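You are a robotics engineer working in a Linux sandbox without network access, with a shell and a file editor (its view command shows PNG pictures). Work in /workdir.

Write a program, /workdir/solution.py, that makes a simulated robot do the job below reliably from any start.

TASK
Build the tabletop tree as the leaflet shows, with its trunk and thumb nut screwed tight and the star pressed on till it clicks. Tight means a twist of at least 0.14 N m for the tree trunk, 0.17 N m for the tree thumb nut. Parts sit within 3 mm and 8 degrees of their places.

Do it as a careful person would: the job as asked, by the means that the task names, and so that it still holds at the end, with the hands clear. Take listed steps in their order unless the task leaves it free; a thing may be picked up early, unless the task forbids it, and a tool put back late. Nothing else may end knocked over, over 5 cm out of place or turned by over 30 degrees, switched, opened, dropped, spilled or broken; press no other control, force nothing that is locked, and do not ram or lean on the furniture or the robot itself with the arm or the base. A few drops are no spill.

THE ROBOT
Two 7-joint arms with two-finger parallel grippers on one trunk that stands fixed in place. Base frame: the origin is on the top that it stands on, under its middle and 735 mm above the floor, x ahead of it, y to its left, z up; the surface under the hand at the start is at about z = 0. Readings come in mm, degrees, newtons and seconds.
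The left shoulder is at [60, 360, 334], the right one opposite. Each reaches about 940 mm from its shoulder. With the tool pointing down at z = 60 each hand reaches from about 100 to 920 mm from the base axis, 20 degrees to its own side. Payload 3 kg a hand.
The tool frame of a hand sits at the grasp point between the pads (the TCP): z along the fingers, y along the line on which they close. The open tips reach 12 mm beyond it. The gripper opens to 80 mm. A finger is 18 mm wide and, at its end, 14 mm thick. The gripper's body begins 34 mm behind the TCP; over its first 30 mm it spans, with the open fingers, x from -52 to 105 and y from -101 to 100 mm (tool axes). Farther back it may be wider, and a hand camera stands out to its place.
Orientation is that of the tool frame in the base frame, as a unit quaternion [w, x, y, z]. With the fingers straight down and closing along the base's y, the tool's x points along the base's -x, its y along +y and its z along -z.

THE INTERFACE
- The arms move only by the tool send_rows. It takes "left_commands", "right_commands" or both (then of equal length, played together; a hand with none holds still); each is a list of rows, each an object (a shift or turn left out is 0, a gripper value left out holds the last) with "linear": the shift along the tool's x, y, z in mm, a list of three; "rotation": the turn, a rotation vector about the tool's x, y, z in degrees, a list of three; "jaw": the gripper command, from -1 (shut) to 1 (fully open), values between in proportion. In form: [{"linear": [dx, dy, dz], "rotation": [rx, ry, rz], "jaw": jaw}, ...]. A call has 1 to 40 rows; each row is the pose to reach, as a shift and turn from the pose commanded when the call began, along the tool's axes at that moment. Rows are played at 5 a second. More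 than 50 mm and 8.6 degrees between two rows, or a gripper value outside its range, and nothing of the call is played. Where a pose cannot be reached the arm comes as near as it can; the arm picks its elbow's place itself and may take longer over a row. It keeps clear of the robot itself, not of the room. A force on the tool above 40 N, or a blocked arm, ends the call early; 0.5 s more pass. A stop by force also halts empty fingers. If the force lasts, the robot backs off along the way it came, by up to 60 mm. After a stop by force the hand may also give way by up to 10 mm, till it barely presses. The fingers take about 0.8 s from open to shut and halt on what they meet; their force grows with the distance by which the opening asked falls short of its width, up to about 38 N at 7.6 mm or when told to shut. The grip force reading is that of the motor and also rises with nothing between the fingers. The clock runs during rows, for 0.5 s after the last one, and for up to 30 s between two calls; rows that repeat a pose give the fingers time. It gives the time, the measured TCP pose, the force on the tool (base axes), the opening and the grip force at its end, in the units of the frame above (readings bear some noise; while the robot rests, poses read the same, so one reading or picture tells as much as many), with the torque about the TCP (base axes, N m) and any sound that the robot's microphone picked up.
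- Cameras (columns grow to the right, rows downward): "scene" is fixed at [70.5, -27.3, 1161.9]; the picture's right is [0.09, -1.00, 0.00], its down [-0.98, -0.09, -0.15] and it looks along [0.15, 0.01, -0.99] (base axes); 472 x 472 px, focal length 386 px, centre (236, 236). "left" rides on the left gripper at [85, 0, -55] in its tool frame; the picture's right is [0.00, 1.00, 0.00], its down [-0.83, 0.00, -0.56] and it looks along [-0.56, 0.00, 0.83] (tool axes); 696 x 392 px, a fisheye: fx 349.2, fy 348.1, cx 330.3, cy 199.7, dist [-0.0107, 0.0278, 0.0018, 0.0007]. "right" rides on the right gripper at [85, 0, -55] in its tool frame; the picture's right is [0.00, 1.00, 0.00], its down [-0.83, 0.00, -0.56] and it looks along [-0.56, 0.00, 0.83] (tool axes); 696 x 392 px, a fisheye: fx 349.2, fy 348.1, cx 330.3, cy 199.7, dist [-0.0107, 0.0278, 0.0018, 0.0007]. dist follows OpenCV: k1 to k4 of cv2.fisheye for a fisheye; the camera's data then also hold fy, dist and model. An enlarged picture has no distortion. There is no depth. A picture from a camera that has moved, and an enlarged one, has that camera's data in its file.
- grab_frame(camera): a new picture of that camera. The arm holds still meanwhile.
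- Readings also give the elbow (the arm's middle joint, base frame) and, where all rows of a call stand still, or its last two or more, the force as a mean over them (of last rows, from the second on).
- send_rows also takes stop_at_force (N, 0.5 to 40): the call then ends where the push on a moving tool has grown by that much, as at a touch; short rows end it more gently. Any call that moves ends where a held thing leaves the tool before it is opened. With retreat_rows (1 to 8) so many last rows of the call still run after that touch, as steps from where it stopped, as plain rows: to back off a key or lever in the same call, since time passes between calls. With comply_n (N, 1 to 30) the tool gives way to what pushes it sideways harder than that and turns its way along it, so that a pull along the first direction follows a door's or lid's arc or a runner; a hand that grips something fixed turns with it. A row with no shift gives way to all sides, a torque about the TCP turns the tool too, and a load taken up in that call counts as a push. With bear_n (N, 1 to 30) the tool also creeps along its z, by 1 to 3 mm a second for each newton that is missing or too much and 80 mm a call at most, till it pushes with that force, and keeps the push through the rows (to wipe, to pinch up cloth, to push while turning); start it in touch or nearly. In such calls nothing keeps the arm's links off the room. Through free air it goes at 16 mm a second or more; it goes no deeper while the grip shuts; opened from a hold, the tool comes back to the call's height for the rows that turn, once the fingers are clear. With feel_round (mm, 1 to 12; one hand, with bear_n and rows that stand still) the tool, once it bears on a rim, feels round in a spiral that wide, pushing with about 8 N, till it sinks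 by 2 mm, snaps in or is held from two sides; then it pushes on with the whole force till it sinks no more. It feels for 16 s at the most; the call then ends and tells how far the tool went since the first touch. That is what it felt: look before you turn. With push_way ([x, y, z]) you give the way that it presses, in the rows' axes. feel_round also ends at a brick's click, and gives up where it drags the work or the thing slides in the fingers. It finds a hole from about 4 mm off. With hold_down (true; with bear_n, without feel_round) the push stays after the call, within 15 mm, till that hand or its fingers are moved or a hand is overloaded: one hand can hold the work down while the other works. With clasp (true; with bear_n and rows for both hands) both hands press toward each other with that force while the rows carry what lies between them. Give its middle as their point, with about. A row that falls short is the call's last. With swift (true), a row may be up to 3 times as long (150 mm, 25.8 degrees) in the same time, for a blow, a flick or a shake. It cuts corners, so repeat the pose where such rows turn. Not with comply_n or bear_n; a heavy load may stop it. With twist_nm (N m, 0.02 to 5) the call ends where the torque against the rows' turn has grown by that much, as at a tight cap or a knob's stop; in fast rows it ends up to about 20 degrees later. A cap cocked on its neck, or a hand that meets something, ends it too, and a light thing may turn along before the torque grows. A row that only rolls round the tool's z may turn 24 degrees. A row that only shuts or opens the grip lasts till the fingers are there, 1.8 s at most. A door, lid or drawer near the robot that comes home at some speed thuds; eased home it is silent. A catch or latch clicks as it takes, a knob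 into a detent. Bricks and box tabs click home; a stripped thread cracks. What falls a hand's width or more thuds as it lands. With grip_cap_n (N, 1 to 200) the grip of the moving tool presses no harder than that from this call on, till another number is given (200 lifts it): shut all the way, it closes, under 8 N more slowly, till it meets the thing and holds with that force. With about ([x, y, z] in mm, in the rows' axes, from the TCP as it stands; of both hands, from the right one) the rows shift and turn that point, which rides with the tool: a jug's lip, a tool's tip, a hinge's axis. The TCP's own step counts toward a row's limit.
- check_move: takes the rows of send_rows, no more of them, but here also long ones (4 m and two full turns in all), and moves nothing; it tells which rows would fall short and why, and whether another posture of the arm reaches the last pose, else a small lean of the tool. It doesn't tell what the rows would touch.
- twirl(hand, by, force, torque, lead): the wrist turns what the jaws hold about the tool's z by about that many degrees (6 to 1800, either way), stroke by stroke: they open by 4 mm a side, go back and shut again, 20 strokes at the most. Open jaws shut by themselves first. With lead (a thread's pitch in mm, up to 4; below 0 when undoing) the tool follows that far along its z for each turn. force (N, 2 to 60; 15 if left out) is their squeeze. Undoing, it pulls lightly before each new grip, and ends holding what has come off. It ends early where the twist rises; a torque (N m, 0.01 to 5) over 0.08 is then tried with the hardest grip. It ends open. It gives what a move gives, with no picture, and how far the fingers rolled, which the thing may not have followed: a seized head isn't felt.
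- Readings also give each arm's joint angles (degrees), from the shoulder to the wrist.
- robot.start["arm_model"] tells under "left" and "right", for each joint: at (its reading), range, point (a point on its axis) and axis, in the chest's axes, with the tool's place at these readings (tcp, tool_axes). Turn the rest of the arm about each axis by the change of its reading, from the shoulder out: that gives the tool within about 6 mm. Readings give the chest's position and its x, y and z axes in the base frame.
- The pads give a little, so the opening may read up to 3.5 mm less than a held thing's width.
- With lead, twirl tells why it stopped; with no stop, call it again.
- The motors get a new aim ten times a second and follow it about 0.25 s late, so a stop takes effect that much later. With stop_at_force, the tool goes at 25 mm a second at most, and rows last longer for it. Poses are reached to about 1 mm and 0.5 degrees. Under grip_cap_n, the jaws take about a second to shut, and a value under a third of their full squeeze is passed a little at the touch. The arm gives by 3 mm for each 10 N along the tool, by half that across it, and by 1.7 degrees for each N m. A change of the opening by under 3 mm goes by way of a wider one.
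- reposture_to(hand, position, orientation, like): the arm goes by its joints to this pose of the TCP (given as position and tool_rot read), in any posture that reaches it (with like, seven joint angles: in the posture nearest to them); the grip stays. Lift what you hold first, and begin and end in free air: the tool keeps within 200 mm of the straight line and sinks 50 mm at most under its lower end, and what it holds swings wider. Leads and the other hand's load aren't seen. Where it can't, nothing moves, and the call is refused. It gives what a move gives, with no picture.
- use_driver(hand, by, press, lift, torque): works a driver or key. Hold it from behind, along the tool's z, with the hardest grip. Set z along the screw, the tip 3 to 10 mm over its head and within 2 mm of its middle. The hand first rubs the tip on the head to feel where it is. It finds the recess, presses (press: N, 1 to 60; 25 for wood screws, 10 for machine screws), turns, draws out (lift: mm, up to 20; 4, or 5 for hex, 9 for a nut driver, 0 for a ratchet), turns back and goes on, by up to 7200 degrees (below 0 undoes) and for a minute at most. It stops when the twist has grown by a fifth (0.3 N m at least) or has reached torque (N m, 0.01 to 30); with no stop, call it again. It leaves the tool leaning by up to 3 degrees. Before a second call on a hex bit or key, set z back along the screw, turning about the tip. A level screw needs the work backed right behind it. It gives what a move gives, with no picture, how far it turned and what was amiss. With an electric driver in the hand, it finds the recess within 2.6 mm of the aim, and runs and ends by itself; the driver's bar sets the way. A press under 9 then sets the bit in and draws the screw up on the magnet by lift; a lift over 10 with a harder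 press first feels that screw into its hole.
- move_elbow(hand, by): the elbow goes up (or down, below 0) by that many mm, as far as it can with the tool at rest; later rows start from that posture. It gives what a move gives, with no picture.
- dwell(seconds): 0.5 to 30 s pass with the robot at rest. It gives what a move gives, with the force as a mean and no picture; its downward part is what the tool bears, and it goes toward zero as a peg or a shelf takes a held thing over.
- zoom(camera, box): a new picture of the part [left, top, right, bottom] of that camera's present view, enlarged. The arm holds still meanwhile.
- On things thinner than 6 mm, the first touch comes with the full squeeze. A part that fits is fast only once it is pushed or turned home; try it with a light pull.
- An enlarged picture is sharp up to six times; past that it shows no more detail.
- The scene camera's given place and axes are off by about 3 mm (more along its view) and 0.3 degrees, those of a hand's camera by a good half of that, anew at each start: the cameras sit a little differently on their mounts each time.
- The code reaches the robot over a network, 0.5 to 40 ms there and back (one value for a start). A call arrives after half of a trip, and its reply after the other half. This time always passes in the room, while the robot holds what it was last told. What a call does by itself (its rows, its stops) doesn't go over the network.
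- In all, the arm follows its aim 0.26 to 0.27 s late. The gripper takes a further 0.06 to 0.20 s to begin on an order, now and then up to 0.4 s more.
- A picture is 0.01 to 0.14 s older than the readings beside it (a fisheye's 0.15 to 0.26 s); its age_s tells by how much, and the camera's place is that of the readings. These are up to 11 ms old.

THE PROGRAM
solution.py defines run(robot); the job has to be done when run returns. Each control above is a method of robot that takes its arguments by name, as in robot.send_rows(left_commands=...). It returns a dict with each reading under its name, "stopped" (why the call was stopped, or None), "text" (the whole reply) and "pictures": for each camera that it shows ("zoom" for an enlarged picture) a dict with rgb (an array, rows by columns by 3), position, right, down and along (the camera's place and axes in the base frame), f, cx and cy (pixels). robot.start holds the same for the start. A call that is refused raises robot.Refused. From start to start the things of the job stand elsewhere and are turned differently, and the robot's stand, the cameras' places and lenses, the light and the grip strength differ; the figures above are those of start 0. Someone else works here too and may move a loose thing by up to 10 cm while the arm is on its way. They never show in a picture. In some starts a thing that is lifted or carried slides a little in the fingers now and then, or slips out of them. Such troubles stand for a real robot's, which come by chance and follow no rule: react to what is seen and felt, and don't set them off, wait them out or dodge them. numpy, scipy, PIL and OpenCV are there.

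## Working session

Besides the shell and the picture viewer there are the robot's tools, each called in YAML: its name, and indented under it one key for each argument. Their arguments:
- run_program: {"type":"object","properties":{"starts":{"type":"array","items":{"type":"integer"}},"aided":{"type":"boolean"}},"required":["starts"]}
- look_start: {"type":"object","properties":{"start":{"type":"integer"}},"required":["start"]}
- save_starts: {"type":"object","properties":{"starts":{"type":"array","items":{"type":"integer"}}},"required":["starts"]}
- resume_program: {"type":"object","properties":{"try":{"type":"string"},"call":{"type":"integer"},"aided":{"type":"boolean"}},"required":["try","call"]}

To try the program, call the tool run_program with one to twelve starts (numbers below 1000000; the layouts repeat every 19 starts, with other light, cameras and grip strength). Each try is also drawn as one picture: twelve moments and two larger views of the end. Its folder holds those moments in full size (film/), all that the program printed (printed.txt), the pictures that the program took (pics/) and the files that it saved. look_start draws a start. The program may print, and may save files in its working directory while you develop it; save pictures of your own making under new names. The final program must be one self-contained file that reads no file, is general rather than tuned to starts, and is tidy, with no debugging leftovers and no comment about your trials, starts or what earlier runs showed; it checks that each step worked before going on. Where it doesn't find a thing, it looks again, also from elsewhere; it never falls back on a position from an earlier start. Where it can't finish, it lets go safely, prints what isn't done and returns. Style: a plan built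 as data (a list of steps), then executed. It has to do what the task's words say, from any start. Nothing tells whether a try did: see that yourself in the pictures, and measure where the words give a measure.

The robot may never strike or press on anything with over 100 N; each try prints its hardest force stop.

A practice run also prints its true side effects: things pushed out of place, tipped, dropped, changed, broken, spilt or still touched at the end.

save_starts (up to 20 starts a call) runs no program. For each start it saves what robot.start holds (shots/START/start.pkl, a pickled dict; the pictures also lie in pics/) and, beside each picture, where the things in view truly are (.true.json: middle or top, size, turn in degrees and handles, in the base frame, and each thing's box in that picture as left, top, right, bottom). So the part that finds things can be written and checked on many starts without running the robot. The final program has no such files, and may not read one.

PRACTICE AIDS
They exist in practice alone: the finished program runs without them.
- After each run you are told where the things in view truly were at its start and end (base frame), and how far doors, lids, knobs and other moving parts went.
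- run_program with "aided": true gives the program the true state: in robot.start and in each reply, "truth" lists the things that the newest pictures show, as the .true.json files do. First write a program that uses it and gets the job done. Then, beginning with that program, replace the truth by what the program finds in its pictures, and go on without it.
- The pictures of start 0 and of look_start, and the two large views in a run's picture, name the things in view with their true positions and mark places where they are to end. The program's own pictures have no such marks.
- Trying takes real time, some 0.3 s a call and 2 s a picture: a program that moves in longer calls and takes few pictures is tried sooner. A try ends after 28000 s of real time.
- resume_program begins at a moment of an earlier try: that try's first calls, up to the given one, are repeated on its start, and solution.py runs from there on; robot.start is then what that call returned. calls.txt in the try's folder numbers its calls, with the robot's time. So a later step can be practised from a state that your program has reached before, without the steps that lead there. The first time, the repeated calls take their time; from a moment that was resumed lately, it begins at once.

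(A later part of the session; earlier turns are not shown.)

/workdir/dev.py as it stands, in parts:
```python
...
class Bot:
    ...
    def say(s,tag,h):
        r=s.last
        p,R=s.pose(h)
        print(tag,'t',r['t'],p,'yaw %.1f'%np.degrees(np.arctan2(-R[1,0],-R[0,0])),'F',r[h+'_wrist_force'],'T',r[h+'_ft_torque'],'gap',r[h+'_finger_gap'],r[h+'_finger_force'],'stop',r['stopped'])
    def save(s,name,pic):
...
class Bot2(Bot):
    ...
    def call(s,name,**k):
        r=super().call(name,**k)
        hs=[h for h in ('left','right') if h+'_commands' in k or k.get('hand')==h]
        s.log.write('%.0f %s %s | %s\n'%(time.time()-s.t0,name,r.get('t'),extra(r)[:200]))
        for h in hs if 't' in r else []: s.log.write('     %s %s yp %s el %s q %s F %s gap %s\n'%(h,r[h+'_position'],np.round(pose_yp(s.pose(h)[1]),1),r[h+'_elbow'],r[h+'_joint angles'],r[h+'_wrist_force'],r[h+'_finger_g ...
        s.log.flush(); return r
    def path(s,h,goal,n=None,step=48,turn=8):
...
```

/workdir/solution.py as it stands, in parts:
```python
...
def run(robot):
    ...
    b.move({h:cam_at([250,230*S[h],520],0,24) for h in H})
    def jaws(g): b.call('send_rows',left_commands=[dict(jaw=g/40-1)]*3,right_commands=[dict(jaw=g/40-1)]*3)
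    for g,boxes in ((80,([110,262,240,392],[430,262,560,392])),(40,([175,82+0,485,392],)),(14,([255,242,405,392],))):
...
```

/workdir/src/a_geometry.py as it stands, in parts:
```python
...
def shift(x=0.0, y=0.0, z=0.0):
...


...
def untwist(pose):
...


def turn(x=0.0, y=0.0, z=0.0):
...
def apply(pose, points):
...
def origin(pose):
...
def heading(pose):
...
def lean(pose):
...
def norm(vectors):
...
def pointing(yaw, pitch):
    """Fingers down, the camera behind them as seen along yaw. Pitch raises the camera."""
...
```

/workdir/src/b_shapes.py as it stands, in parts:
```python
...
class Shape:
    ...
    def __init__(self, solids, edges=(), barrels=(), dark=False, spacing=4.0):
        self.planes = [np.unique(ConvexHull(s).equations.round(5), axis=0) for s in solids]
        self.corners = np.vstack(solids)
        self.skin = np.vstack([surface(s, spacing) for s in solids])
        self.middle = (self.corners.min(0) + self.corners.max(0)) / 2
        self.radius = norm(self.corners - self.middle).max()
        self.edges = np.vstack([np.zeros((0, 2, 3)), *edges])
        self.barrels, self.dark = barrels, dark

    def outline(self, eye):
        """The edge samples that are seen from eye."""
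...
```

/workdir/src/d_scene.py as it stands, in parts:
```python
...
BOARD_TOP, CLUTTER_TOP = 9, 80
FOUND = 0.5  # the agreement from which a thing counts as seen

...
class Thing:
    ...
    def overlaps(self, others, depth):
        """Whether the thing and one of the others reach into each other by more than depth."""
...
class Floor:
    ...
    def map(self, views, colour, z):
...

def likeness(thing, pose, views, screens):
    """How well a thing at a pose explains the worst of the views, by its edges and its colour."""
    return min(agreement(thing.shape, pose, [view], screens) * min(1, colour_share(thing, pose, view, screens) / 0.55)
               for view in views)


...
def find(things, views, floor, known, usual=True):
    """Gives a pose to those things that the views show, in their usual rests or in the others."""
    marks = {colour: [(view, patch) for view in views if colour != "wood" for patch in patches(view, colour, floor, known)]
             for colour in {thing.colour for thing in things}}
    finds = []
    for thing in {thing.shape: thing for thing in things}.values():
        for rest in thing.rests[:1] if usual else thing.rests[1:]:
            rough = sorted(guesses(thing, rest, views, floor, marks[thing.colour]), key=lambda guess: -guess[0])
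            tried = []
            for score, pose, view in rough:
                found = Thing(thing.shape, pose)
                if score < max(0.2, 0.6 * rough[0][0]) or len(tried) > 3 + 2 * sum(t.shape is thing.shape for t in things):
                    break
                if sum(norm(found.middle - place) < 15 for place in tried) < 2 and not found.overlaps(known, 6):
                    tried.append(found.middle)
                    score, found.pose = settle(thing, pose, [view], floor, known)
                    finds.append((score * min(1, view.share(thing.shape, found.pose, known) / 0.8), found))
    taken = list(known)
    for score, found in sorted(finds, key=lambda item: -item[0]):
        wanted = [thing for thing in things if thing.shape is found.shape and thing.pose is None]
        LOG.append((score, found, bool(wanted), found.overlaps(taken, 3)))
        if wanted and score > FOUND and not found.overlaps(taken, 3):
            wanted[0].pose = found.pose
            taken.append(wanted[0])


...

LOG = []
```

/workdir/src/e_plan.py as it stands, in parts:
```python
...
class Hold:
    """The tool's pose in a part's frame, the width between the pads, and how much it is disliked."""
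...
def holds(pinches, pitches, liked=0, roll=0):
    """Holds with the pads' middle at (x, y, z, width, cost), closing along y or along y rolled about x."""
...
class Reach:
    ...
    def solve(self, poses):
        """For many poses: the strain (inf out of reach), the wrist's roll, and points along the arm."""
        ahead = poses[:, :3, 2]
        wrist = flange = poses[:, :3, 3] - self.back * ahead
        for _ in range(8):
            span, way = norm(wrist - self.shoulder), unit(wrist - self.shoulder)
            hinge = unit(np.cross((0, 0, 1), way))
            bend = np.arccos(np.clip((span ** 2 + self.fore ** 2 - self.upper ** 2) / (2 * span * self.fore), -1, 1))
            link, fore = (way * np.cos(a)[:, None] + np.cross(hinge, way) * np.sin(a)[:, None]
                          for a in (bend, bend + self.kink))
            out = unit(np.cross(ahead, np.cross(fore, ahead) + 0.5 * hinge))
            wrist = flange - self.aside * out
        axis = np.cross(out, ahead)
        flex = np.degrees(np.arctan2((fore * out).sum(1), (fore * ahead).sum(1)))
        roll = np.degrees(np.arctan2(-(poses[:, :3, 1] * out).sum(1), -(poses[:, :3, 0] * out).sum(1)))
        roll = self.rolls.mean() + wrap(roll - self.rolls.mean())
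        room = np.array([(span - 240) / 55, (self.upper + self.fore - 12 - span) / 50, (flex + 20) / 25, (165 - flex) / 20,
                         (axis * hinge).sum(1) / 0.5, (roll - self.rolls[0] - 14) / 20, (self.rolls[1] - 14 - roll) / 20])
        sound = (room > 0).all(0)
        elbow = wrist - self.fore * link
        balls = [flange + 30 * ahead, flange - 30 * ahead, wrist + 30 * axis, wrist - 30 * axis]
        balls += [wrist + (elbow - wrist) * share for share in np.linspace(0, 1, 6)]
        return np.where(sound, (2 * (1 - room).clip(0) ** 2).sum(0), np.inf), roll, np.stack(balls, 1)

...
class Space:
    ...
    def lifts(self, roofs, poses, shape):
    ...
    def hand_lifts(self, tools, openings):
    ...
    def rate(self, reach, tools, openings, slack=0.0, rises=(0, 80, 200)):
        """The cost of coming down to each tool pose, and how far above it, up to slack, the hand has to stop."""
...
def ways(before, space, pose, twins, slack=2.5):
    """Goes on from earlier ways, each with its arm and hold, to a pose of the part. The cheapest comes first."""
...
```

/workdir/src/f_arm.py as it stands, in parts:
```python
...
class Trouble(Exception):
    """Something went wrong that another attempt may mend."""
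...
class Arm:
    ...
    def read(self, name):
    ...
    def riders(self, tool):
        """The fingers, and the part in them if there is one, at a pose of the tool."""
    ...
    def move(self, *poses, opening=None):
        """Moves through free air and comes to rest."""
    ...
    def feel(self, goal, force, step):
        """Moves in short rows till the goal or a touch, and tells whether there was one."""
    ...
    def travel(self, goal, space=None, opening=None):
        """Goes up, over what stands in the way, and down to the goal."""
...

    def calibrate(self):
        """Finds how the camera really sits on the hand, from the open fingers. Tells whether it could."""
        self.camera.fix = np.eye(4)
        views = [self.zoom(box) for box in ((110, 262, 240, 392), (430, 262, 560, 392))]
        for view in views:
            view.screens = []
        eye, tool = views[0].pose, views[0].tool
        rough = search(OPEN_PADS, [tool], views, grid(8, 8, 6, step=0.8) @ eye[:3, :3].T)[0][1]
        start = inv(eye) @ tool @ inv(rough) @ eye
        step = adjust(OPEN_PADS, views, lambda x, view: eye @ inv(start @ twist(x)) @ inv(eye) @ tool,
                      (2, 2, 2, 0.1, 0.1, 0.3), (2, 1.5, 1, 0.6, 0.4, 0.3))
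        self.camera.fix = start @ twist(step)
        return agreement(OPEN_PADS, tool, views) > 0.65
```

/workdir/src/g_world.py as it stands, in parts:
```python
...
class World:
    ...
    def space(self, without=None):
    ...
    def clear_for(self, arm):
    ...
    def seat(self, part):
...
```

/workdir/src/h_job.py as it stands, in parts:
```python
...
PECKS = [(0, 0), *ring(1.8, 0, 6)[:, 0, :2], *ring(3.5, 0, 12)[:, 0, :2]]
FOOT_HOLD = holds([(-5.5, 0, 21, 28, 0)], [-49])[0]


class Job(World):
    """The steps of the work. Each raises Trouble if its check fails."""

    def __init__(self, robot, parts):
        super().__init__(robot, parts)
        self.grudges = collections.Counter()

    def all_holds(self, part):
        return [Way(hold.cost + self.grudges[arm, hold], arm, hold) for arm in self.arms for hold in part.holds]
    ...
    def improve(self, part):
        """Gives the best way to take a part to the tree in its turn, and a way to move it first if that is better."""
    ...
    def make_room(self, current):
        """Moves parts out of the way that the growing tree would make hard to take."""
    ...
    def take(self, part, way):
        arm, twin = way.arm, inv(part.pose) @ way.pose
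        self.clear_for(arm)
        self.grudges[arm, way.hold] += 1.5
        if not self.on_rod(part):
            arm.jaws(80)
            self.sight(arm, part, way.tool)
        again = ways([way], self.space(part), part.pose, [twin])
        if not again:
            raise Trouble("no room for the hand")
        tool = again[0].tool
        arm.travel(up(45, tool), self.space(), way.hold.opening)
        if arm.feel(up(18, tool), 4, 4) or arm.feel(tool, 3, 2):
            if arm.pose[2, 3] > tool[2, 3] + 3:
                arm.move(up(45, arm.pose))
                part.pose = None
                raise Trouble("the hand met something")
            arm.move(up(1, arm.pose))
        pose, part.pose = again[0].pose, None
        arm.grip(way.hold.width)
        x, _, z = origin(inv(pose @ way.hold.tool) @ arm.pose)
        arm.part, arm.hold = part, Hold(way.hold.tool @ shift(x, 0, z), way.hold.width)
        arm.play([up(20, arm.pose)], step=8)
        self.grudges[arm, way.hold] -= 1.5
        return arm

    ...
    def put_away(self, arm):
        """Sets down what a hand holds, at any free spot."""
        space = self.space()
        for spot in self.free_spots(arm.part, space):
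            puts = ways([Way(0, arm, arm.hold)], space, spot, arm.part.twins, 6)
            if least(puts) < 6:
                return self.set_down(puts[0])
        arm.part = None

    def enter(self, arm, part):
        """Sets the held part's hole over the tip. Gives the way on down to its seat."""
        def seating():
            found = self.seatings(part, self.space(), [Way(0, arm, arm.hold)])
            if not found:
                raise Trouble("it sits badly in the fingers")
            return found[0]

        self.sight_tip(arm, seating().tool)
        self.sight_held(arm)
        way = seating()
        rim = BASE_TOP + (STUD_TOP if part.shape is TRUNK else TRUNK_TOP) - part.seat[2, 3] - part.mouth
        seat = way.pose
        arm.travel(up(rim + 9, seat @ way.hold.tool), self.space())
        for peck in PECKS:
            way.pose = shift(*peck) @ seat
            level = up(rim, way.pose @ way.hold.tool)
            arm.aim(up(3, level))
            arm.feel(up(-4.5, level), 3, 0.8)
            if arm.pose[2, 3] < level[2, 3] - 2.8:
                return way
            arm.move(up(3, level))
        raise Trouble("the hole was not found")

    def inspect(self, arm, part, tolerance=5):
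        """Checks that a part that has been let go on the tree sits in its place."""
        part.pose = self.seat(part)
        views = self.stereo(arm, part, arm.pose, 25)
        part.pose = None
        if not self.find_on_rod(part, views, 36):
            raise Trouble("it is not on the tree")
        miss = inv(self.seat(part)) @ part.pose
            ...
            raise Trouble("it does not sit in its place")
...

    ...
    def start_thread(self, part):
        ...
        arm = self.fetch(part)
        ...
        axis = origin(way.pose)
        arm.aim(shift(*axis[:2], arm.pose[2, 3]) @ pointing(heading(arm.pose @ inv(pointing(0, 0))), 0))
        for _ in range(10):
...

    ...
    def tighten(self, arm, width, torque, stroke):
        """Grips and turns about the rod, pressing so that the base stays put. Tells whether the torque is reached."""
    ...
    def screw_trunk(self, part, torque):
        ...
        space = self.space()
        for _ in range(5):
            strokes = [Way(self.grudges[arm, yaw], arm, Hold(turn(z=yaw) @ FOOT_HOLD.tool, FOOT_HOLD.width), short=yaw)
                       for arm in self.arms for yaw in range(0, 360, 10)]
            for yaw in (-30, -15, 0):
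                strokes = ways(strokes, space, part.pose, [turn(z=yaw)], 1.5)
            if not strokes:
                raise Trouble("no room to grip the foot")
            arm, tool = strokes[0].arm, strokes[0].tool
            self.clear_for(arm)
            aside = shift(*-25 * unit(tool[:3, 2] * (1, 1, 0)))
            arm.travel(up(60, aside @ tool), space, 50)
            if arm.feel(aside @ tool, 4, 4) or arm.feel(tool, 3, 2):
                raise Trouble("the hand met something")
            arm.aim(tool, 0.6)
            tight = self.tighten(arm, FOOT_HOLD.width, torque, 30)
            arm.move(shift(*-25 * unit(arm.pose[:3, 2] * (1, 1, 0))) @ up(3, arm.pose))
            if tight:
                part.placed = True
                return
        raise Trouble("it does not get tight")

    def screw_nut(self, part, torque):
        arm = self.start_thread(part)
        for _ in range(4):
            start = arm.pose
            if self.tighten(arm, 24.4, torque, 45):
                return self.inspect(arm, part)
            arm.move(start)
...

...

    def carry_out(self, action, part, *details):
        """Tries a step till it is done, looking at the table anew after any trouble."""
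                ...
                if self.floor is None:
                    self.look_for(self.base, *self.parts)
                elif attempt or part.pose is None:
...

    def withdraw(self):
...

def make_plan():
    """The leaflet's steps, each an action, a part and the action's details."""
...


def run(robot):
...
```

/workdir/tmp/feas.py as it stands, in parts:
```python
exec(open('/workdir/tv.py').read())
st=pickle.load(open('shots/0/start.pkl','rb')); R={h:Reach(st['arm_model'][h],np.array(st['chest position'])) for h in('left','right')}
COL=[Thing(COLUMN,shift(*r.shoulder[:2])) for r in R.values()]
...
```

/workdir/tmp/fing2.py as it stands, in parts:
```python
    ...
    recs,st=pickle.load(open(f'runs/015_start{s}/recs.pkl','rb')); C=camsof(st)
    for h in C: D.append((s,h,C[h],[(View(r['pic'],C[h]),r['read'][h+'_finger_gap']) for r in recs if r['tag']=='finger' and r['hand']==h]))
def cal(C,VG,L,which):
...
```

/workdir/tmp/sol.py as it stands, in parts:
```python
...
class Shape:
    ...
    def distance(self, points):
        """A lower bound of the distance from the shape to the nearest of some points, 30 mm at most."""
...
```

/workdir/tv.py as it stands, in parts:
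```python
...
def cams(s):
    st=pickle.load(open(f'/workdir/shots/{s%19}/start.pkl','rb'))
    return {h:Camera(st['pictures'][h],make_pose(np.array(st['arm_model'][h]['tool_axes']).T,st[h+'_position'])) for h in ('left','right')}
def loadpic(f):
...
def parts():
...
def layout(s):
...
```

```bash
cd /workdir; cat > devlog.py <<'E'
"""dev instrumentation: logs calls, truth errors, saves states for resume, replay records"""
import numpy as np, pickle, time, os, json, traceback, functools, sys
np.set_printoptions(precision=1,suppress=True,linewidth=200)
class Abort(BaseException): pass
class Proxy:
    def __init__(s,robot,log):
        s.r=robot; s.start=robot.start; s.Refused=robot.Refused; s.n=0; s.log=log; s.truth=robot.start.get('truth') or []; s.t=robot.start.get('t'); s.hook=None
        s.rec=open('rec.pkl','wb'); pickle.dump(robot.start,s.rec)
    def __getattr__(s,name):
        def f(**k):
            if os.path.exists('/workdir/tmp/abort') or os.path.exists('/workdir/tmp/abort%d'%os.getpid()): raise Abort()
            if s.hook: s.hook(name,k)
            s.n+=1
            try: r=getattr(s.r,name)(**k)
            except s.Refused as e:
                s.log('  #%d %s REFUSED %s'%(s.n,name,e)); pickle.dump((name,k,str(e)),s.rec); raise
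            pickle.dump((name,k,{a:b for a,b in r.items() if a!='pictures'}),s.rec); s.rec.flush()
            if name=='zoom': s.truth=r.get('truth') or []
            s.t=r.get('t',s.t)
            h=k.get('hand') or ('left' if 'left_commands' in k else 'right' if 'right_commands' in k else None)
            ex=' | '.join(l for l in r['text'].split('\n') if not l.startswith(('left_','right_','chest','t:','left ','right ')) or 'out of reach' in l)
            o={a:b for a,b in k.items() if not a.endswith('commands') and a!='hand'}
            if h and h+'_position' in r:
                s.log('  #%d %s %s n%d %s p%s F%s Tz%.2f gap%.1f q%s %s'%(s.n,name[:5],h[0],len(k.get(h+'_commands',())),o or '',r[h+'_position'],r[h+'_wrist_force'],r[h+'_ft_torque'][2],r[h+'_finger_gap'],np.round(r[h+'_joint angles'][3:]).astype(int).tolist(),ex[:260]))
            else: s.log('  #%d %s %s %s'%(s.n,name,o,ex[:200] if name!='zoom' else ''))
            return r
        return f
def snapshot(job):
    return dict(parts=[(p.pose,p.placed) for p in job.parts],base=job.base.pose,fix=[(a.camera.fix,a.camera.wood) for a in job.arms],floor=job.floor and vars(job.floor),leaf=job.fixtures[2].pose if len(job.fixtures)>2 else None)
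def restore(G,job,S):
    for p,(pose,pl) in zip(job.parts,S['parts']): p.pose,p.placed=pose,pl
    job.base.pose=S['base']
    for a,(f,w) in zip(job.arms,S['fix']): a.camera.fix,a.camera.wood=f,w
    job.floor=G['Floor'].__new__(G['Floor']); vars(job.floor).update(S['floor']); job.fixtures.append(G['Thing'](G['LEAFLET'],S['leaf']))
def instrument(G,P,log,cfg={}):
    Job,World,Arm=G['Job'],G['World'],G['Arm']; origin,heading,lean,inv,untwist=(G[k] for k in('origin','heading','lean','inv','untwist'))
    def terr(name,mid,pose):
        T=[t for t in P.truth if t['name'].endswith(name)]
        if not T: return 'no truth'
        t=min(T,key=lambda t:np.linalg.norm(mid-t['centre']))
        return 'err %s yaw %.1f tilt %.1f/%s'%(mid-t['centre'],G['wrap'](heading(pose)-t['yaw'],180),lean(pose),t['tilt'])+(' tyaw %s'%t['yaw'] if name=='base' else '')
    def show(t): return '%s None'%t.name if t.pose is None else '%s %s y%.1f %s'%(t.name,t.middle,heading(t.pose),terr(t.name,t.middle,t.pose))
    def way(w): return None if w is None else '%s c%.1f hold%s w%.0f at%s short%.0f'%(w.arm.side,w.cost,untwist(w.hold.tool@inv(G['pointing'](0,0))),w.hold.width,origin(w.pose),w.short)
    def wrapm(C,name,after=None,before=None):
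        if not hasattr(C,name): return
        f=getattr(C,name)
        @functools.wraps(f)
        def g(s,*a,**k):
            c=time.process_time()
            if before: before(s,*a,**k)
            try: r=f(s,*a,**k)
            except G['Trouble'] as e:
                log('%s TROUBLE %s'%(name,e)); raise
            if after: log('%s [cpu %.1f] %s'%(name,time.process_time()-c,after(s,r,*a,**k)))
            return r
        setattr(C,name,g)
    like=G['likeness']; last=[]
    def likeness(*a): r=like(*a); last.append(round(float(r),2)); return r
    G['likeness']=likeness
    agr=G['agreement']; lasta=[]
    def agreement(*a): r=agr(*a); lasta.append(round(float(r),2)); return r
    G['agreement']=agreement
    wrapm(Arm,'calibrate',lambda s,r:'%s %s %s %s'%(s.side,r,untwist(s.camera.fix),lasta[-1]))
    wrapm(World,'look_for',lambda s,r,*a:' | '.join('%s %s'%(t.name,'None' if t.pose is None else np.round(t.middle)) for t in [s.base]+s.parts if not getattr(t,'placed',0)))
    wrapm(World,'sight',lambda s,r,arm,part,*a:show(part)+' like %s'%last[-3:])
    wrapm(World,'sight_tip',lambda s,r,*a:show(s.base)+' agr %s'%lasta[-2:]+' trunk '+terr('trunk',s.base.middle+[0,0,111.5],s.base.pose))
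    prev=[None]
    def held(s,r,arm):
        t=arm.riders(arm.pose)[1]; return 'change %s %s agr %s'%(untwist(inv(prev[0])@arm.hold.tool),terr(arm.part.name,t.middle,t.pose),lasta[-2:])
    wrapm(World,'sight_held',held,lambda s,arm:prev.__setitem__(0,arm.hold.tool))
    wrapm(World,'find_on_rod',lambda s,r,part,*a:'%s %s miss %s like %s'%(r,show(part),untwist(inv(s.seat(part))@part.pose) if part.pose is not None else None,last[-2:]))
    wrapm(Job,'improve',lambda s,r,part:'%s: take %s / put %s'%(part.name,way(r[0]),way(r[1])))
    wrapm(Job,'take',lambda s,r,part,*a:part.name)
    wrapm(Job,'enter',lambda s,r,arm,part:'%s peck %s'%(way(r),origin(r.pose)-origin(s.seat(part))))
    wrapm(Job,'twist',lambda s,r,*a:'%.3f'%r)
    wrapm(Job,'hand_over',lambda s,r,*a:'')
    def step(s,action,part,*a):
        i=s.parts.index(part); log('STEP %d %s (after call %d)'%(i,part.name,P.n)); pickle.dump(snapshot(s),open('state%d.pkl'%i,'wb'))
        if i==cfg.get('stop'): raise Abort()
    wrapm(Job,'carry_out',lambda s,r,*a:str(r),step)
def main(G,robot,cfg):
    os.makedirs('/workdir/tmp/live',exist_ok=True)
    f=open('log.txt','w'); live=open('/workdir/tmp/live/%d_%d.txt'%(time.time()%100000,os.getpid()),'w'); t0=time.time(); P=None
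    def log(m):
        for o in (f,live): o.write('%4.0f %5.0f %s\n'%(time.time()-t0,P.t if P else 0,m)); o.flush()
    P=Proxy(robot,log); instrument(G,P,log,cfg)
    G['print']=lambda *a:(log('PRINT '+' '.join(map(str,a))),print(*a))
    try:
        if cfg.get('script'):
            D=dict(G); D.update(P=P,log=log,cfg=cfg,restore=restore,G=G); exec(cfg['script'],D)
        elif cfg.get('state'):
            plan=G['make_plan'](); job=G['Job'](P,[s[1] for s in plan])
            restore(G,job,pickle.load(open(cfg['state'],'rb')))
            for st in plan:
                if not st[1].placed and not job.carry_out(*st): break
            job.withdraw()
        else: G['_run'](P)
    except Abort: log('ABORT')
    except Exception: log(traceback.format_exc()); print(traceback.format_exc()[-600:])
    log('END')
E
cat > build.py <<'E'
"""python3 build.py [final | key=value ...]  (script=FILE, state=FILE, stop=N)"""
import sys,glob
src=''.join(open(f).read() for f in sorted(glob.glob('/workdir/src/[a-z]_*.py')))
if sys.argv[1:]!=['final']:
    cfg=dict(a.split('=',1) for a in sys.argv[1:])
    if 'script' in cfg: cfg['script']=open(cfg['script']).read()
    if 'stop' in cfg: cfg['stop']=int(cfg['stop'])
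    src+="\n\n_run = run\ndef run(robot):\n    import sys; sys.path.insert(0,'/workdir'); import devlog\n    devlog.main(globals(),robot,%r)\n"%cfg
compile(src,'solution.py','exec'); open('/workdir/solution.py','w').write(src); print(len(src.split('\n')),'lines')
E
python3 - <<'E'
s=open('/workdir/src/d_scene.py').read()
s=s.replace("        LOG.append((score, found, bool(wanted), found.overlaps(taken, 3)))\n","").replace("LOG = []\n","")
open('/workdir/src/d_scene.py','w').write(s)
s=open('/workdir/src/h_job.py').read()
s=s.replace('''            strokes = [Way(self.grudges[arm, yaw], arm, Hold(turn(z=yaw) @ FOOT_HOLD.tool, FOOT_HOLD.width), short=yaw)
                       for arm in self.arms for yaw in range(0, 360, 10)]
''','''            strokes = [Way(self.grudges[arm, hold], arm, hold) for arm in self.arms for hold in FOOT_HOLDS]
''').replace('''FOOT_HOLD = holds([(-5.5, 0, 21, 28, 0)], [-49])[0]''','''FOOT_HOLDS = [Hold(spin @ holds([(-5.5, 0, 21, 28, 0)], [-49])[0].tool, 28) for spin in ALL_TURNS]''')
s=s.replace('''            self.clear_for(arm)
            aside =''','''            self.clear_for(arm)
            self.grudges[arm, strokes[0].hold] += 1
            aside =''').replace("FOOT_HOLD.width","28")
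open('/workdir/src/h_job.py','w').write(s)
E
cat > tmp/t.py <<'E'
exec(open('/workdir/tv.py').read().replace('[a-e]','[a-z]'))
st=pickle.load(open('shots/0/start.pkl','rb'))
class Rb: start=st
def world(s):
    plan=make_plan(); J=Job(Rb(),[p[1] for p in plan]); P,base,leaf,F=layout(s)
    for a,b in zip(J.parts,P): a.pose=b.pose
    J.base.pose=base.pose; J.fixtures.append(leaf); J.floor=F
    return J
if __name__=='__main__':
  for s in map(int,sys.argv[1:]):
    J=world(s); part=J.parts[0]; part.pose=J.seat(part); space=J.space()
    strokes=[Way(0,arm,hold) for arm in J.arms for hold in FOOT_HOLDS]
    for yaw in (-30,-15,0): strokes=ways(strokes,space,part.pose,[turn(z=yaw)],1.5)
    print(s,len(strokes),[(w.arm.side,round(w.cost,1),round(heading(w.tool@inv(pointing(0,0))))) for w in strokes[:4]])
    tool=shift(0,0,0)@part.pose@FOOT_HOLDS[0].tool
    print(space.lifts(space.hand,tool[None],HAND).T, space.hand_lifts(tool[None],[42]).T, HAND.distance(apply(inv(tool)@part.pose,TRUNK.skin)))
E
python3 tmp/t.py 0 2 7
```

```text
0 0 []
[[106.14 108.24 122.47 148.81]] [[106.14 108.24 122.47 148.81]] 3.1240821728606534
2 0 []
[[106.14 108.24 122.47 148.81]] [[106.14 108.24 122.47 148.81]] 3.124082172860625
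7 0 []
[[106.14 108.24 122.47 148.81]] [[106.14 108.24 122.47 148.81]] 3.124082172860625
```

```bash
cd /workdir; python3 - <<'E'
s=open('/workdir/src/h_job.py').read()
a=s.index("        space = self.space()\n        for _ in range(5):"); b=s.index('    def screw_nut')
s=s[:a]+'''        for _ in range(5):
            arm, frame = self.foot_grip(part)
            self.clear_for(arm)
            arm.travel(up(60, frame @ FOOT_WAY[0]), self.space(), 50)
            if arm.feel(frame @ FOOT_WAY[0], 4, 4) or arm.feel(frame @ FOOT_WAY[1], 3, 2):
                arm.move(up(10, frame @ FOOT_WAY[0]))
                raise Trouble("the hand met something")
            arm.aim(frame @ FOOT_WAY[1], 0.6)
            tight = self.tighten(arm, 28, torque, 30)
            arm.move(up(3, arm.pose @ inv(FOOT_WAY[1]) @ FOOT_WAY[0]))
            if tight:
                part.placed = True
                return
        raise Trouble("it does not get tight")

    def foot_grip(self, part):
        """The arm and the side from which the trunk's foot is best turned."""
        frames, space = part.pose @ np.array(ALL_TURNS), self.space(part)
        costs = {(arm, side): cost / len(FOOT_WAY) + self.grudges[arm, side] for arm in self.arms for side, cost in
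                 enumerate(sum(space.rate(arm.reach, frames @ tool, 50, 0.5)[0] for tool in FOOT_WAY))}
        arm, side = min(costs, key=costs.get)
        if np.isinf(costs[arm, side]):
            raise Trouble("no room to grip the foot")
        self.grudges[arm, side] += 1
        return arm, frames[side]

'''+s[b:]
a=s.index("FOOT_HOLDS ="); b=s.index("class Job")
s=s[:a]+'''# The tool at the trunk's foot, leaning so that the rod passes the hand: drawn back, gripping, and while it turns.
FOOT_WAY = [pose @ holds([(-5.5, 0, 21, 28, 0)], [-49])[0].tool for pose in (shift(-25), UPRIGHT, turn(z=-15), turn(z=-30))]


'''+s[b:]
open('/workdir/src/h_job.py','w').write(s)
s=open('/workdir/tmp/t.py').read()
s=s[:s.index("if __name__")]
open('/workdir/tw.py','w').write(s)
E
cat > tmp/t.py <<'E'
exec(open('/workdir/tw.py').read())
for s in range(19):
    J=world(s); part=J.parts[0]; part.pose=J.seat(part)
    try: arm,fr=J.foot_grip(part); print(s,arm.side,round(heading(fr)),end='; ')
    except Trouble as e: print(s,e)
print()
for s in (1,3,14):
    J=world(s)
    for part in J.parts:
        def relocate(p,put):
            if put: print('   relocate',p.name,p.middle,'->',origin(put.pose),round(heading(put.pose)),put.arm.side,'%.1f'%put.cost); p.pose=put.pose
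        J.relocate=relocate; t=time.time(); J.make_room(part)
        for k in range(3):
            take,put=J.improve(part)
            if take: break
            relocate(part,put)
        print(s,part.name,take and round(take.cost,1),'%.1fs'%(time.time()-t))
        part.pose=J.seat(part); part.placed=True
E
python3 tmp/t.py
```

```text
0 left -150; 1 left -135; 2 left 180; 3 right 150; 4 left 180; 5 left 180; 6 left 180; 7 left -150; 8 left 180; 9 left -150; 10 right 150; 11 left -150; 12 left 180; 13 left -165; 14 left 180; 15 left -135; 16 left -150; 17 left -165; 18 left -150; 
   relocate short dark bough [362.  47.  22.] -> [475. 280.   9.] 0 right 1.8
1 trunk 0.0 10.8s
1 collar 9.7 4.4s
1 longest dark bough 4.2 4.3s
1 longest pale bough 2.3 2.7s
1 bead 7.6 2.5s
1 long dark bough 2.7 2.3s
1 long pale bough None 28.3s
   relocate bead [  78. -228.    7.] -> [405.  140.    8.2] -150 left 4.5
1 bead 4.4 5.6s
1 short dark bough 2.3 2.0s
   relocate short pale bough [ 131. -183.   19.] -> [405. 140.   9.] -135 left 1.4
1 short pale bough 2.3 7.7s
1 bead 5.9 2.2s
1 shortest dark bough None 31.0s
1 shortest pale bough 4.1 0.7s
1 thumb nut 4.2 0.5s
1 star 1.0 0.5s
   relocate bead [ 527. -116.   16.] -> [195.  175.    8.2] 0 right 2.4
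3 trunk 0.0 8.3s
3 collar 10.2 3.5s
3 longest dark bough 3.1 2.9s
3 longest pale bough 2.3 3.5s
3 bead 8.1 2.7s
3 long dark bough 2.3 2.1s
   relocate long pale bough [ 195. -227.   21.] -> [370. 105.   9.] -135 left 1.1
3 long pale bough 2.4 7.2s
3 bead 4.4 2.8s
3 short dark bough 2.3 2.7s
3 short pale bough None 30.0s
   relocate bead [527. -63.  16.] -> [335.   70.    8.2] 60 left 2.4
3 bead 4.4 7.5s
3 shortest dark bough 1.8 1.7s
3 shortest pale bough 3.9 1.4s
3 thumb nut 4.2 0.6s
3 star 0.5 0.7s
14 trunk 0.0 6.0s
14 collar 9.7 5.1s
14 longest dark bough 2.5 4.7s
14 longest pale bough 4.1 4.2s
14 bead 7.6 3.7s
   relocate long dark bough [170.  85.  22.] -> [ 335. -280.    9.] 135 left 2.2
14 long dark bough 2.3 7.1s
   relocate long pale bough [ 165. -230.   21.] -> [ 335. -280.    9.] 135 left 1.1
14 long pale bough 2.3 7.0s
14 bead 4.2 3.4s
14 short dark bough 2.4 2.1s
14 short pale bough 2.6 1.4s
14 bead 8.3 0.8s
14 shortest dark bough 1.8 0.5s
14 shortest pale bough 2.6 0.6s
   relocate thumb nut [190. 285.  14.] -> [ 440.  -140.     8.4] 90 right 1.1
14 thumb nut 4.2 4.0s
14 star 0.5 0.6s
```

```bash
cd /workdir; python3 - <<'E'
s=open('/workdir/src/b_shapes.py').read()
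s=s.replace('''        self.corners = np.vstack(solids)
        self.skin''','''        self.edges = np.vstack([np.zeros((0, 2, 3)), *edges])
        points = np.vstack([*solids, self.edges[:, 0]])
        self.corners = points[ConvexHull(points).vertices]
        self.skin''').replace('''        self.edges = np.vstack([np.zeros((0, 2, 3)), *edges])
        self.barrels''','''        self.barrels''')
open('/workdir/src/b_shapes.py','w').write(s)
E
cat > tmp/x1.py <<'E'
if abs(P.start['left_position'][0]-612.9)>0.2: _run(P)
else:
    L,R=Arm(P,'left'),Arm(P,'right')
    R.travel(shift(330,-400,700)@pointing(0,0)); log('elbow %s'%R.read('elbow'))
    L.travel(shift(330,-200,300)@pointing(-60,0))
    def chk(arm,T):
        rows=arm.rows([up(250,T),T]); 
        try: t=P.r.check_move(**rows)['text']
        except P.Refused as e: t=str(e)
        return t
    for bearing in (-25,0,45,90):
        for r in (130,160,190,220):
            for yaw,pitch in ((-170,0),(-100,0),(-10,0),(-100,-30),(-100,30)):
                T=shift(60,-360,24)@turn(z=bearing)@shift(r)@turn(z=-bearing)@pointing(yaw,pitch)
                log('L b%d r%d y%d p%d strain %.1f %s'%(bearing,r,yaw,pitch,L.reach.solve(T[None])[0][0],chk(L,T)[:150]))
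    L.travel(shift(330,400,700)@pointing(0,0)); R.travel(shift(400,-360,300)@pointing(0,0))
    for r in (140,170,200,230,260):
        for yaw,pitch in ((0,0),(-90,0),(90,0),(0,30),(90,-30),(90,30)):
            T=shift(60+r,-360,24)@pointing(yaw,pitch)
            log('R r%d y%d p%d strain %.1f %s'%(r,yaw,pitch,R.reach.solve(T[None])[0][0],chk(R,T)[:250]))
E
python3 build.py script=tmp/x1.py stop=4; rm -f tmp/abort
```

```text
1603 lines
```

run_program:
  starts: [0,2,7,13]
  aided: true

```text
start 0: the program ran to its end; ended at 16 s after 114 calls; force stops 0; side effects: none; picture: runs/016_start0/film.png
truly, at the start (base frame, mm): tree collar middle [557.0, 133.0, 19.0], turned -65.0 degrees; longest dark bough middle [372.0, 149.0, 22.0], turned 86.0 degrees; longest pale bough middle [428.0, -481.0, 22.0], turned -122.0 degrees; wooden bead middle [128.0, 81.0, 7.0], turned -86.0 degrees; long dark bough middle [290.0, 105.0, 22.0], turned -90.0 degrees; long pale bough middle [290.0, -425.0, 22.0], turned -90.0 degrees; wooden bead middle [228.0, 166.0, 16.0], turned -114.0 degrees; short dark bough middle [248.0, -77.0, 22.0], turned 85.0 degrees; short pale bough middle [396.0, -320.0, 22.0], turned -54.0 degrees; wooden bead middle [189.0, -135.0, 16.0], turned 143.0 degrees; shortest dark bough middle [434.0, 9.0, 22.0], turned -179.0 degrees; shortest pale bough middle [216.0, -429.0, 22.0], turned 77.0 degrees; tree trunk middle [490.0, -290.0, 108.0], turned -90.0 degrees; tree thumb nut middle [188.0, 79.0, 14.0], turned 27.0 degrees; tree star middle [220.0, -340.0, 45.0], turned -90.0 degrees; leaflet middle [634.0, -160.0, 142.0], turned -90.0 degrees
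truly, at the end (base frame, mm): tree collar middle [557.0, 133.0, 19.0], turned -65.0 degrees; longest dark bough middle [372.0, 149.0, 22.0], turned 86.0 degrees; longest pale bough middle [428.0, -481.0, 22.0], turned -122.0 degrees; wooden bead middle [128.0, 81.0, 7.0], turned -86.0 degrees; long dark bough middle [290.0, 105.0, 22.0], turned -90.0 degrees; long pale bough middle [290.0, -425.0, 22.0], turned -90.0 degrees; wooden bead middle [228.0, 166.0, 16.0], turned -114.0 degrees; short dark bough middle [248.0, -77.0, 22.0], turned 85.0 degrees; short pale bough middle [396.0, -320.0, 22.0], turned -54.0 degrees; wooden bead middle [189.0, -135.0, 16.0], turned 143.0 degrees; shortest dark bough middle [434.0, 9.0, 22.0], turned -179.0 degrees; shortest pale bough middle [216.0, -429.0, 22.0], turned 77.0 degrees; tree trunk middle [490.0, -290.0, 108.0], turned -90.0 degrees; tree thumb nut middle [188.0, 79.0, 14.0], turned 27.0 degrees; tree star middle [220.0, -340.0, 45.0], turned -90.0 degrees; round log base middle [370.0, -160.0, 27.0], turned -90.0 degrees

start 2: the program ran to its end; ended at 691 s after 384 calls; force stops 0; side effects: none; picture: runs/016_start2/film.png
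truly, at the start (base frame, mm): tree collar middle [540.0, 170.0, 19.0], turned -90.0 degrees; longest dark bough middle [400.0, 305.0, 22.0], turned -90.0 degrees; longest pale bough middle [473.0, -290.0, 22.0], turned -81.0 degrees; wooden bead middle [237.0, -33.0, 16.0], turned 39.0 degrees; long dark bough middle [610.0, 335.0, 22.0], turned -142.0 degrees; long pale bough middle [293.0, -261.0, 22.0], turned -167.0 degrees; wooden bead middle [130.0, 106.0, 7.0], turned -79.0 degrees; short dark bough middle [482.0, 404.0, 22.0], turned 100.0 degrees; short pale bough middle [400.0, -225.0, 22.0], turned -90.0 degrees; wooden bead middle [240.0, 147.0, 16.0], turned -95.0 degrees; shortest dark bough middle [292.0, 392.0, 22.0], turned 20.0 degrees; shortest pale bough middle [584.0, -296.0, 22.0], turned 8.0 degrees; tree trunk middle [540.0, -90.0, 108.0], turned -90.0 degrees; tree thumb nut middle [285.0, 195.0, 14.0], turned 150.0 degrees; tree star middle [270.0, -140.0, 45.0], turned -90.0 degrees; leaflet middle [684.0, 40.0, 142.0], turned -90.0 degrees
truly, at the end (base frame, mm): tree collar middle [422.0, 39.0, 45.0], turned 59.0 degrees; longest dark bough middle [422.0, 39.0, 76.0], turned -90.0 degrees; longest pale bough middle [422.0, 39.0, 76.0], turned 1.0 degrees; wooden bead middle [237.0, -33.0, 16.0], turned 39.0 degrees; long dark bough middle [610.0, 335.0, 22.0], turned -142.0 degrees; long pale bough middle [293.0, -261.0, 22.0], turned -167.0 degrees; wooden bead middle [130.0, 106.0, 7.0], turned -79.0 degrees; short dark bough middle [482.0, 404.0, 22.0], turned 100.0 degrees; short pale bough middle [400.0, -225.0, 22.0], turned -90.0 degrees; wooden bead middle [240.0, 147.0, 16.0], turned -95.0 degrees; shortest dark bough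 middle [292.0, 392.0, 22.0], turned 20.0 degrees; shortest pale bough middle [584.0, -296.0, 22.0], turned 8.0 degrees; tree trunk middle [421.0, 40.0, 134.0], turned -166.0 degrees; tree thumb nut middle [285.0, 195.0, 14.0], turned 150.0 degrees; tree star middle [270.0, -140.0, 45.0], turned -90.0 degrees; round log base middle [421.0, 40.0, 27.0], turned -173.0 degrees
longest dark bough: it does not sit in its place
longest dark bough: it does not sit in its place

start 7: the program ran to its end; ended at 415 s after 202 calls; force stops 0; side effects: none; picture: runs/016_start7/film.png
truly, at the start (base frame, mm): tree collar middle [381.0, 28.0, 19.0], turned 173.0 degrees; longest dark bough middle [577.0, 172.0, 22.0], turned 161.0 degrees; longest pale bough middle [584.0, -443.0, 22.0], turned 92.0 degrees; wooden bead middle [307.0, -77.0, 16.0], turned 40.0 degrees; long dark bough middle [406.0, 242.0, 22.0], turned 52.0 degrees; long pale bough middle [273.0, -400.0, 22.0], turned 176.0 degrees; wooden bead middle [233.0, 133.0, 16.0], turned -123.0 degrees; short dark bough middle [241.0, 71.0, 22.0], turned 179.0 degrees; short pale bough middle [400.0, -375.0, 22.0], turned -90.0 degrees; wooden bead middle [283.0, -174.0, 16.0], turned 120.0 degrees; shortest dark bough middle [391.0, 124.0, 22.0], turned -58.0 degrees; shortest pale bough middle [516.0, -437.0, 22.0], turned 26.0 degrees; tree trunk middle [540.0, -240.0, 108.0], turned -90.0 degrees; tree thumb nut middle [235.0, -338.0, 14.0], turned -98.0 degrees; tree star middle [270.0, -290.0, 45.0], turned -90.0 degrees; leaflet middle [684.0, -110.0, 142.0], turned -90.0 degrees
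truly, at the end (base frame, mm): tree collar middle [420.0, -111.0, 45.0], turned -69.0 degrees; longest dark bough middle [419.0, -109.0, 76.0], turned -90.0 degrees; longest pale bough middle [420.0, -109.0, 76.0], turned -180.0 degrees; wooden bead middle [307.0, -77.0, 16.0], turned 40.0 degrees; long dark bough middle [406.0, 242.0, 22.0], turned 51.0 degrees; long pale bough middle [273.0, -400.0, 22.0], turned 176.0 degrees; wooden bead middle [233.0, 133.0, 16.0], turned -123.0 degrees; short dark bough middle [241.0, 71.0, 22.0], turned 179.0 degrees; short pale bough middle [400.0, -375.0, 22.0], turned -90.0 degrees; wooden bead middle [283.0, -174.0, 16.0], turned 120.0 degrees; shortest dark bough middle [391.0, 124.0, 22.0], turned -58.0 degrees; shortest pale bough middle [516.0, -437.0, 22.0], turned 26.0 degrees; tree trunk middle [420.0, -110.0, 134.0], turned -97.0 degrees; tree thumb nut middle [235.0, -338.0, 14.0], turned -98.0 degrees; tree star middle [270.0, -290.0, 45.0], turned -90.0 degrees; round log base middle [420.0, -110.0, 27.0], turned -104.0 degrees

start 13: the program ran to its end; ended at 446 s after 161 calls; force stops 0; side effects: none; picture: runs/016_start13/film.png
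truly, at the start (base frame, mm): tree collar middle [540.0, 70.0, 19.0], turned -90.0 degrees; longest dark bough middle [363.0, 276.0, 22.0], turned 179.0 degrees; longest pale bough middle [451.0, -357.0, 22.0], turned -112.0 degrees; wooden bead middle [345.0, 55.0, 16.0], turned -109.0 degrees; long dark bough middle [276.0, 153.0, 22.0], turned 90.0 degrees; long pale bough middle [548.0, -300.0, 22.0], turned -95.0 degrees; wooden bead middle [436.0, 86.0, 16.0], turned 54.0 degrees; short dark bough middle [539.0, 241.0, 22.0], turned 155.0 degrees; short pale bough middle [305.0, -389.0, 22.0], turned -146.0 degrees; wooden bead middle [163.0, -214.0, 7.0], turned 146.0 degrees; shortest dark bough middle [266.0, -70.0, 22.0], turned -34.0 degrees; shortest pale bough middle [370.0, -195.0, 22.0], turned 138.0 degrees; tree trunk middle [540.0, -190.0, 108.0], turned -90.0 degrees; tree thumb nut middle [214.0, 68.0, 14.0], turned 37.0 degrees; tree star middle [270.0, -240.0, 45.0], turned -90.0 degrees; leaflet middle [684.0, -60.0, 142.0], turned -90.0 degrees
truly, at the end (base frame, mm): tree collar middle [540.0, 70.0, 19.0], turned -90.0 degrees; longest dark bough middle [363.0, 276.0, 22.0], turned 179.0 degrees; longest pale bough middle [451.0, -357.0, 22.0], turned -112.0 degrees; wooden bead middle [345.0, 55.0, 16.0], turned -109.0 degrees; long dark bough middle [276.0, 153.0, 22.0], turned 90.0 degrees; long pale bough middle [548.0, -300.0, 22.0], turned -95.0 degrees; wooden bead middle [436.0, 86.0, 16.0], turned 54.0 degrees; short dark bough middle [539.0, 241.0, 22.0], turned 155.0 degrees; short pale bough middle [305.0, -389.0, 22.0], turned -146.0 degrees; wooden bead middle [163.0, -214.0, 7.0], turned 146.0 degrees; shortest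 dark bough middle [266.0, -70.0, 22.0], turned -34.0 degrees; shortest pale bough middle [370.0, -195.0, 22.0], turned 138.0 degrees; tree trunk middle [397.0, -58.0, 134.0], turned 74.0 degrees; tree thumb nut middle [214.0, 68.0, 14.0], turned 37.0 degrees; tree star middle [270.0, -240.0, 45.0], turned -90.0 degrees
trunk: the tree is not where it was
trunk: the fingers shut to 0.0 mm, not on 28 mm
trunk: the left arm was stopped: stopped in row 2 (left hand): the arm was blocked; the commanded pose is now the measured one
trunk: the left arm was stopped: stopped in row 4 (left hand): the arm was blocked (forearm on something outside); the commanded pose is now the measured one
trunk: the left arm was stopped: stopped in row 5 (left hand): the arm was blocked (forearm on something outside); the commanded pose is now the measured one
trunk: the left arm was stopped: stopped in row 5 (left hand): the arm was blocked (forearm on something outside); the commanded pose is now the measured one
Not done: trunk, collar, longest dark bough, longest pale bough, bead, long dark bough, long pale bough, bead, short dark bough, short pale bough, bead, shortest dark bough, shortest pale bough, thumb nut, star
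```

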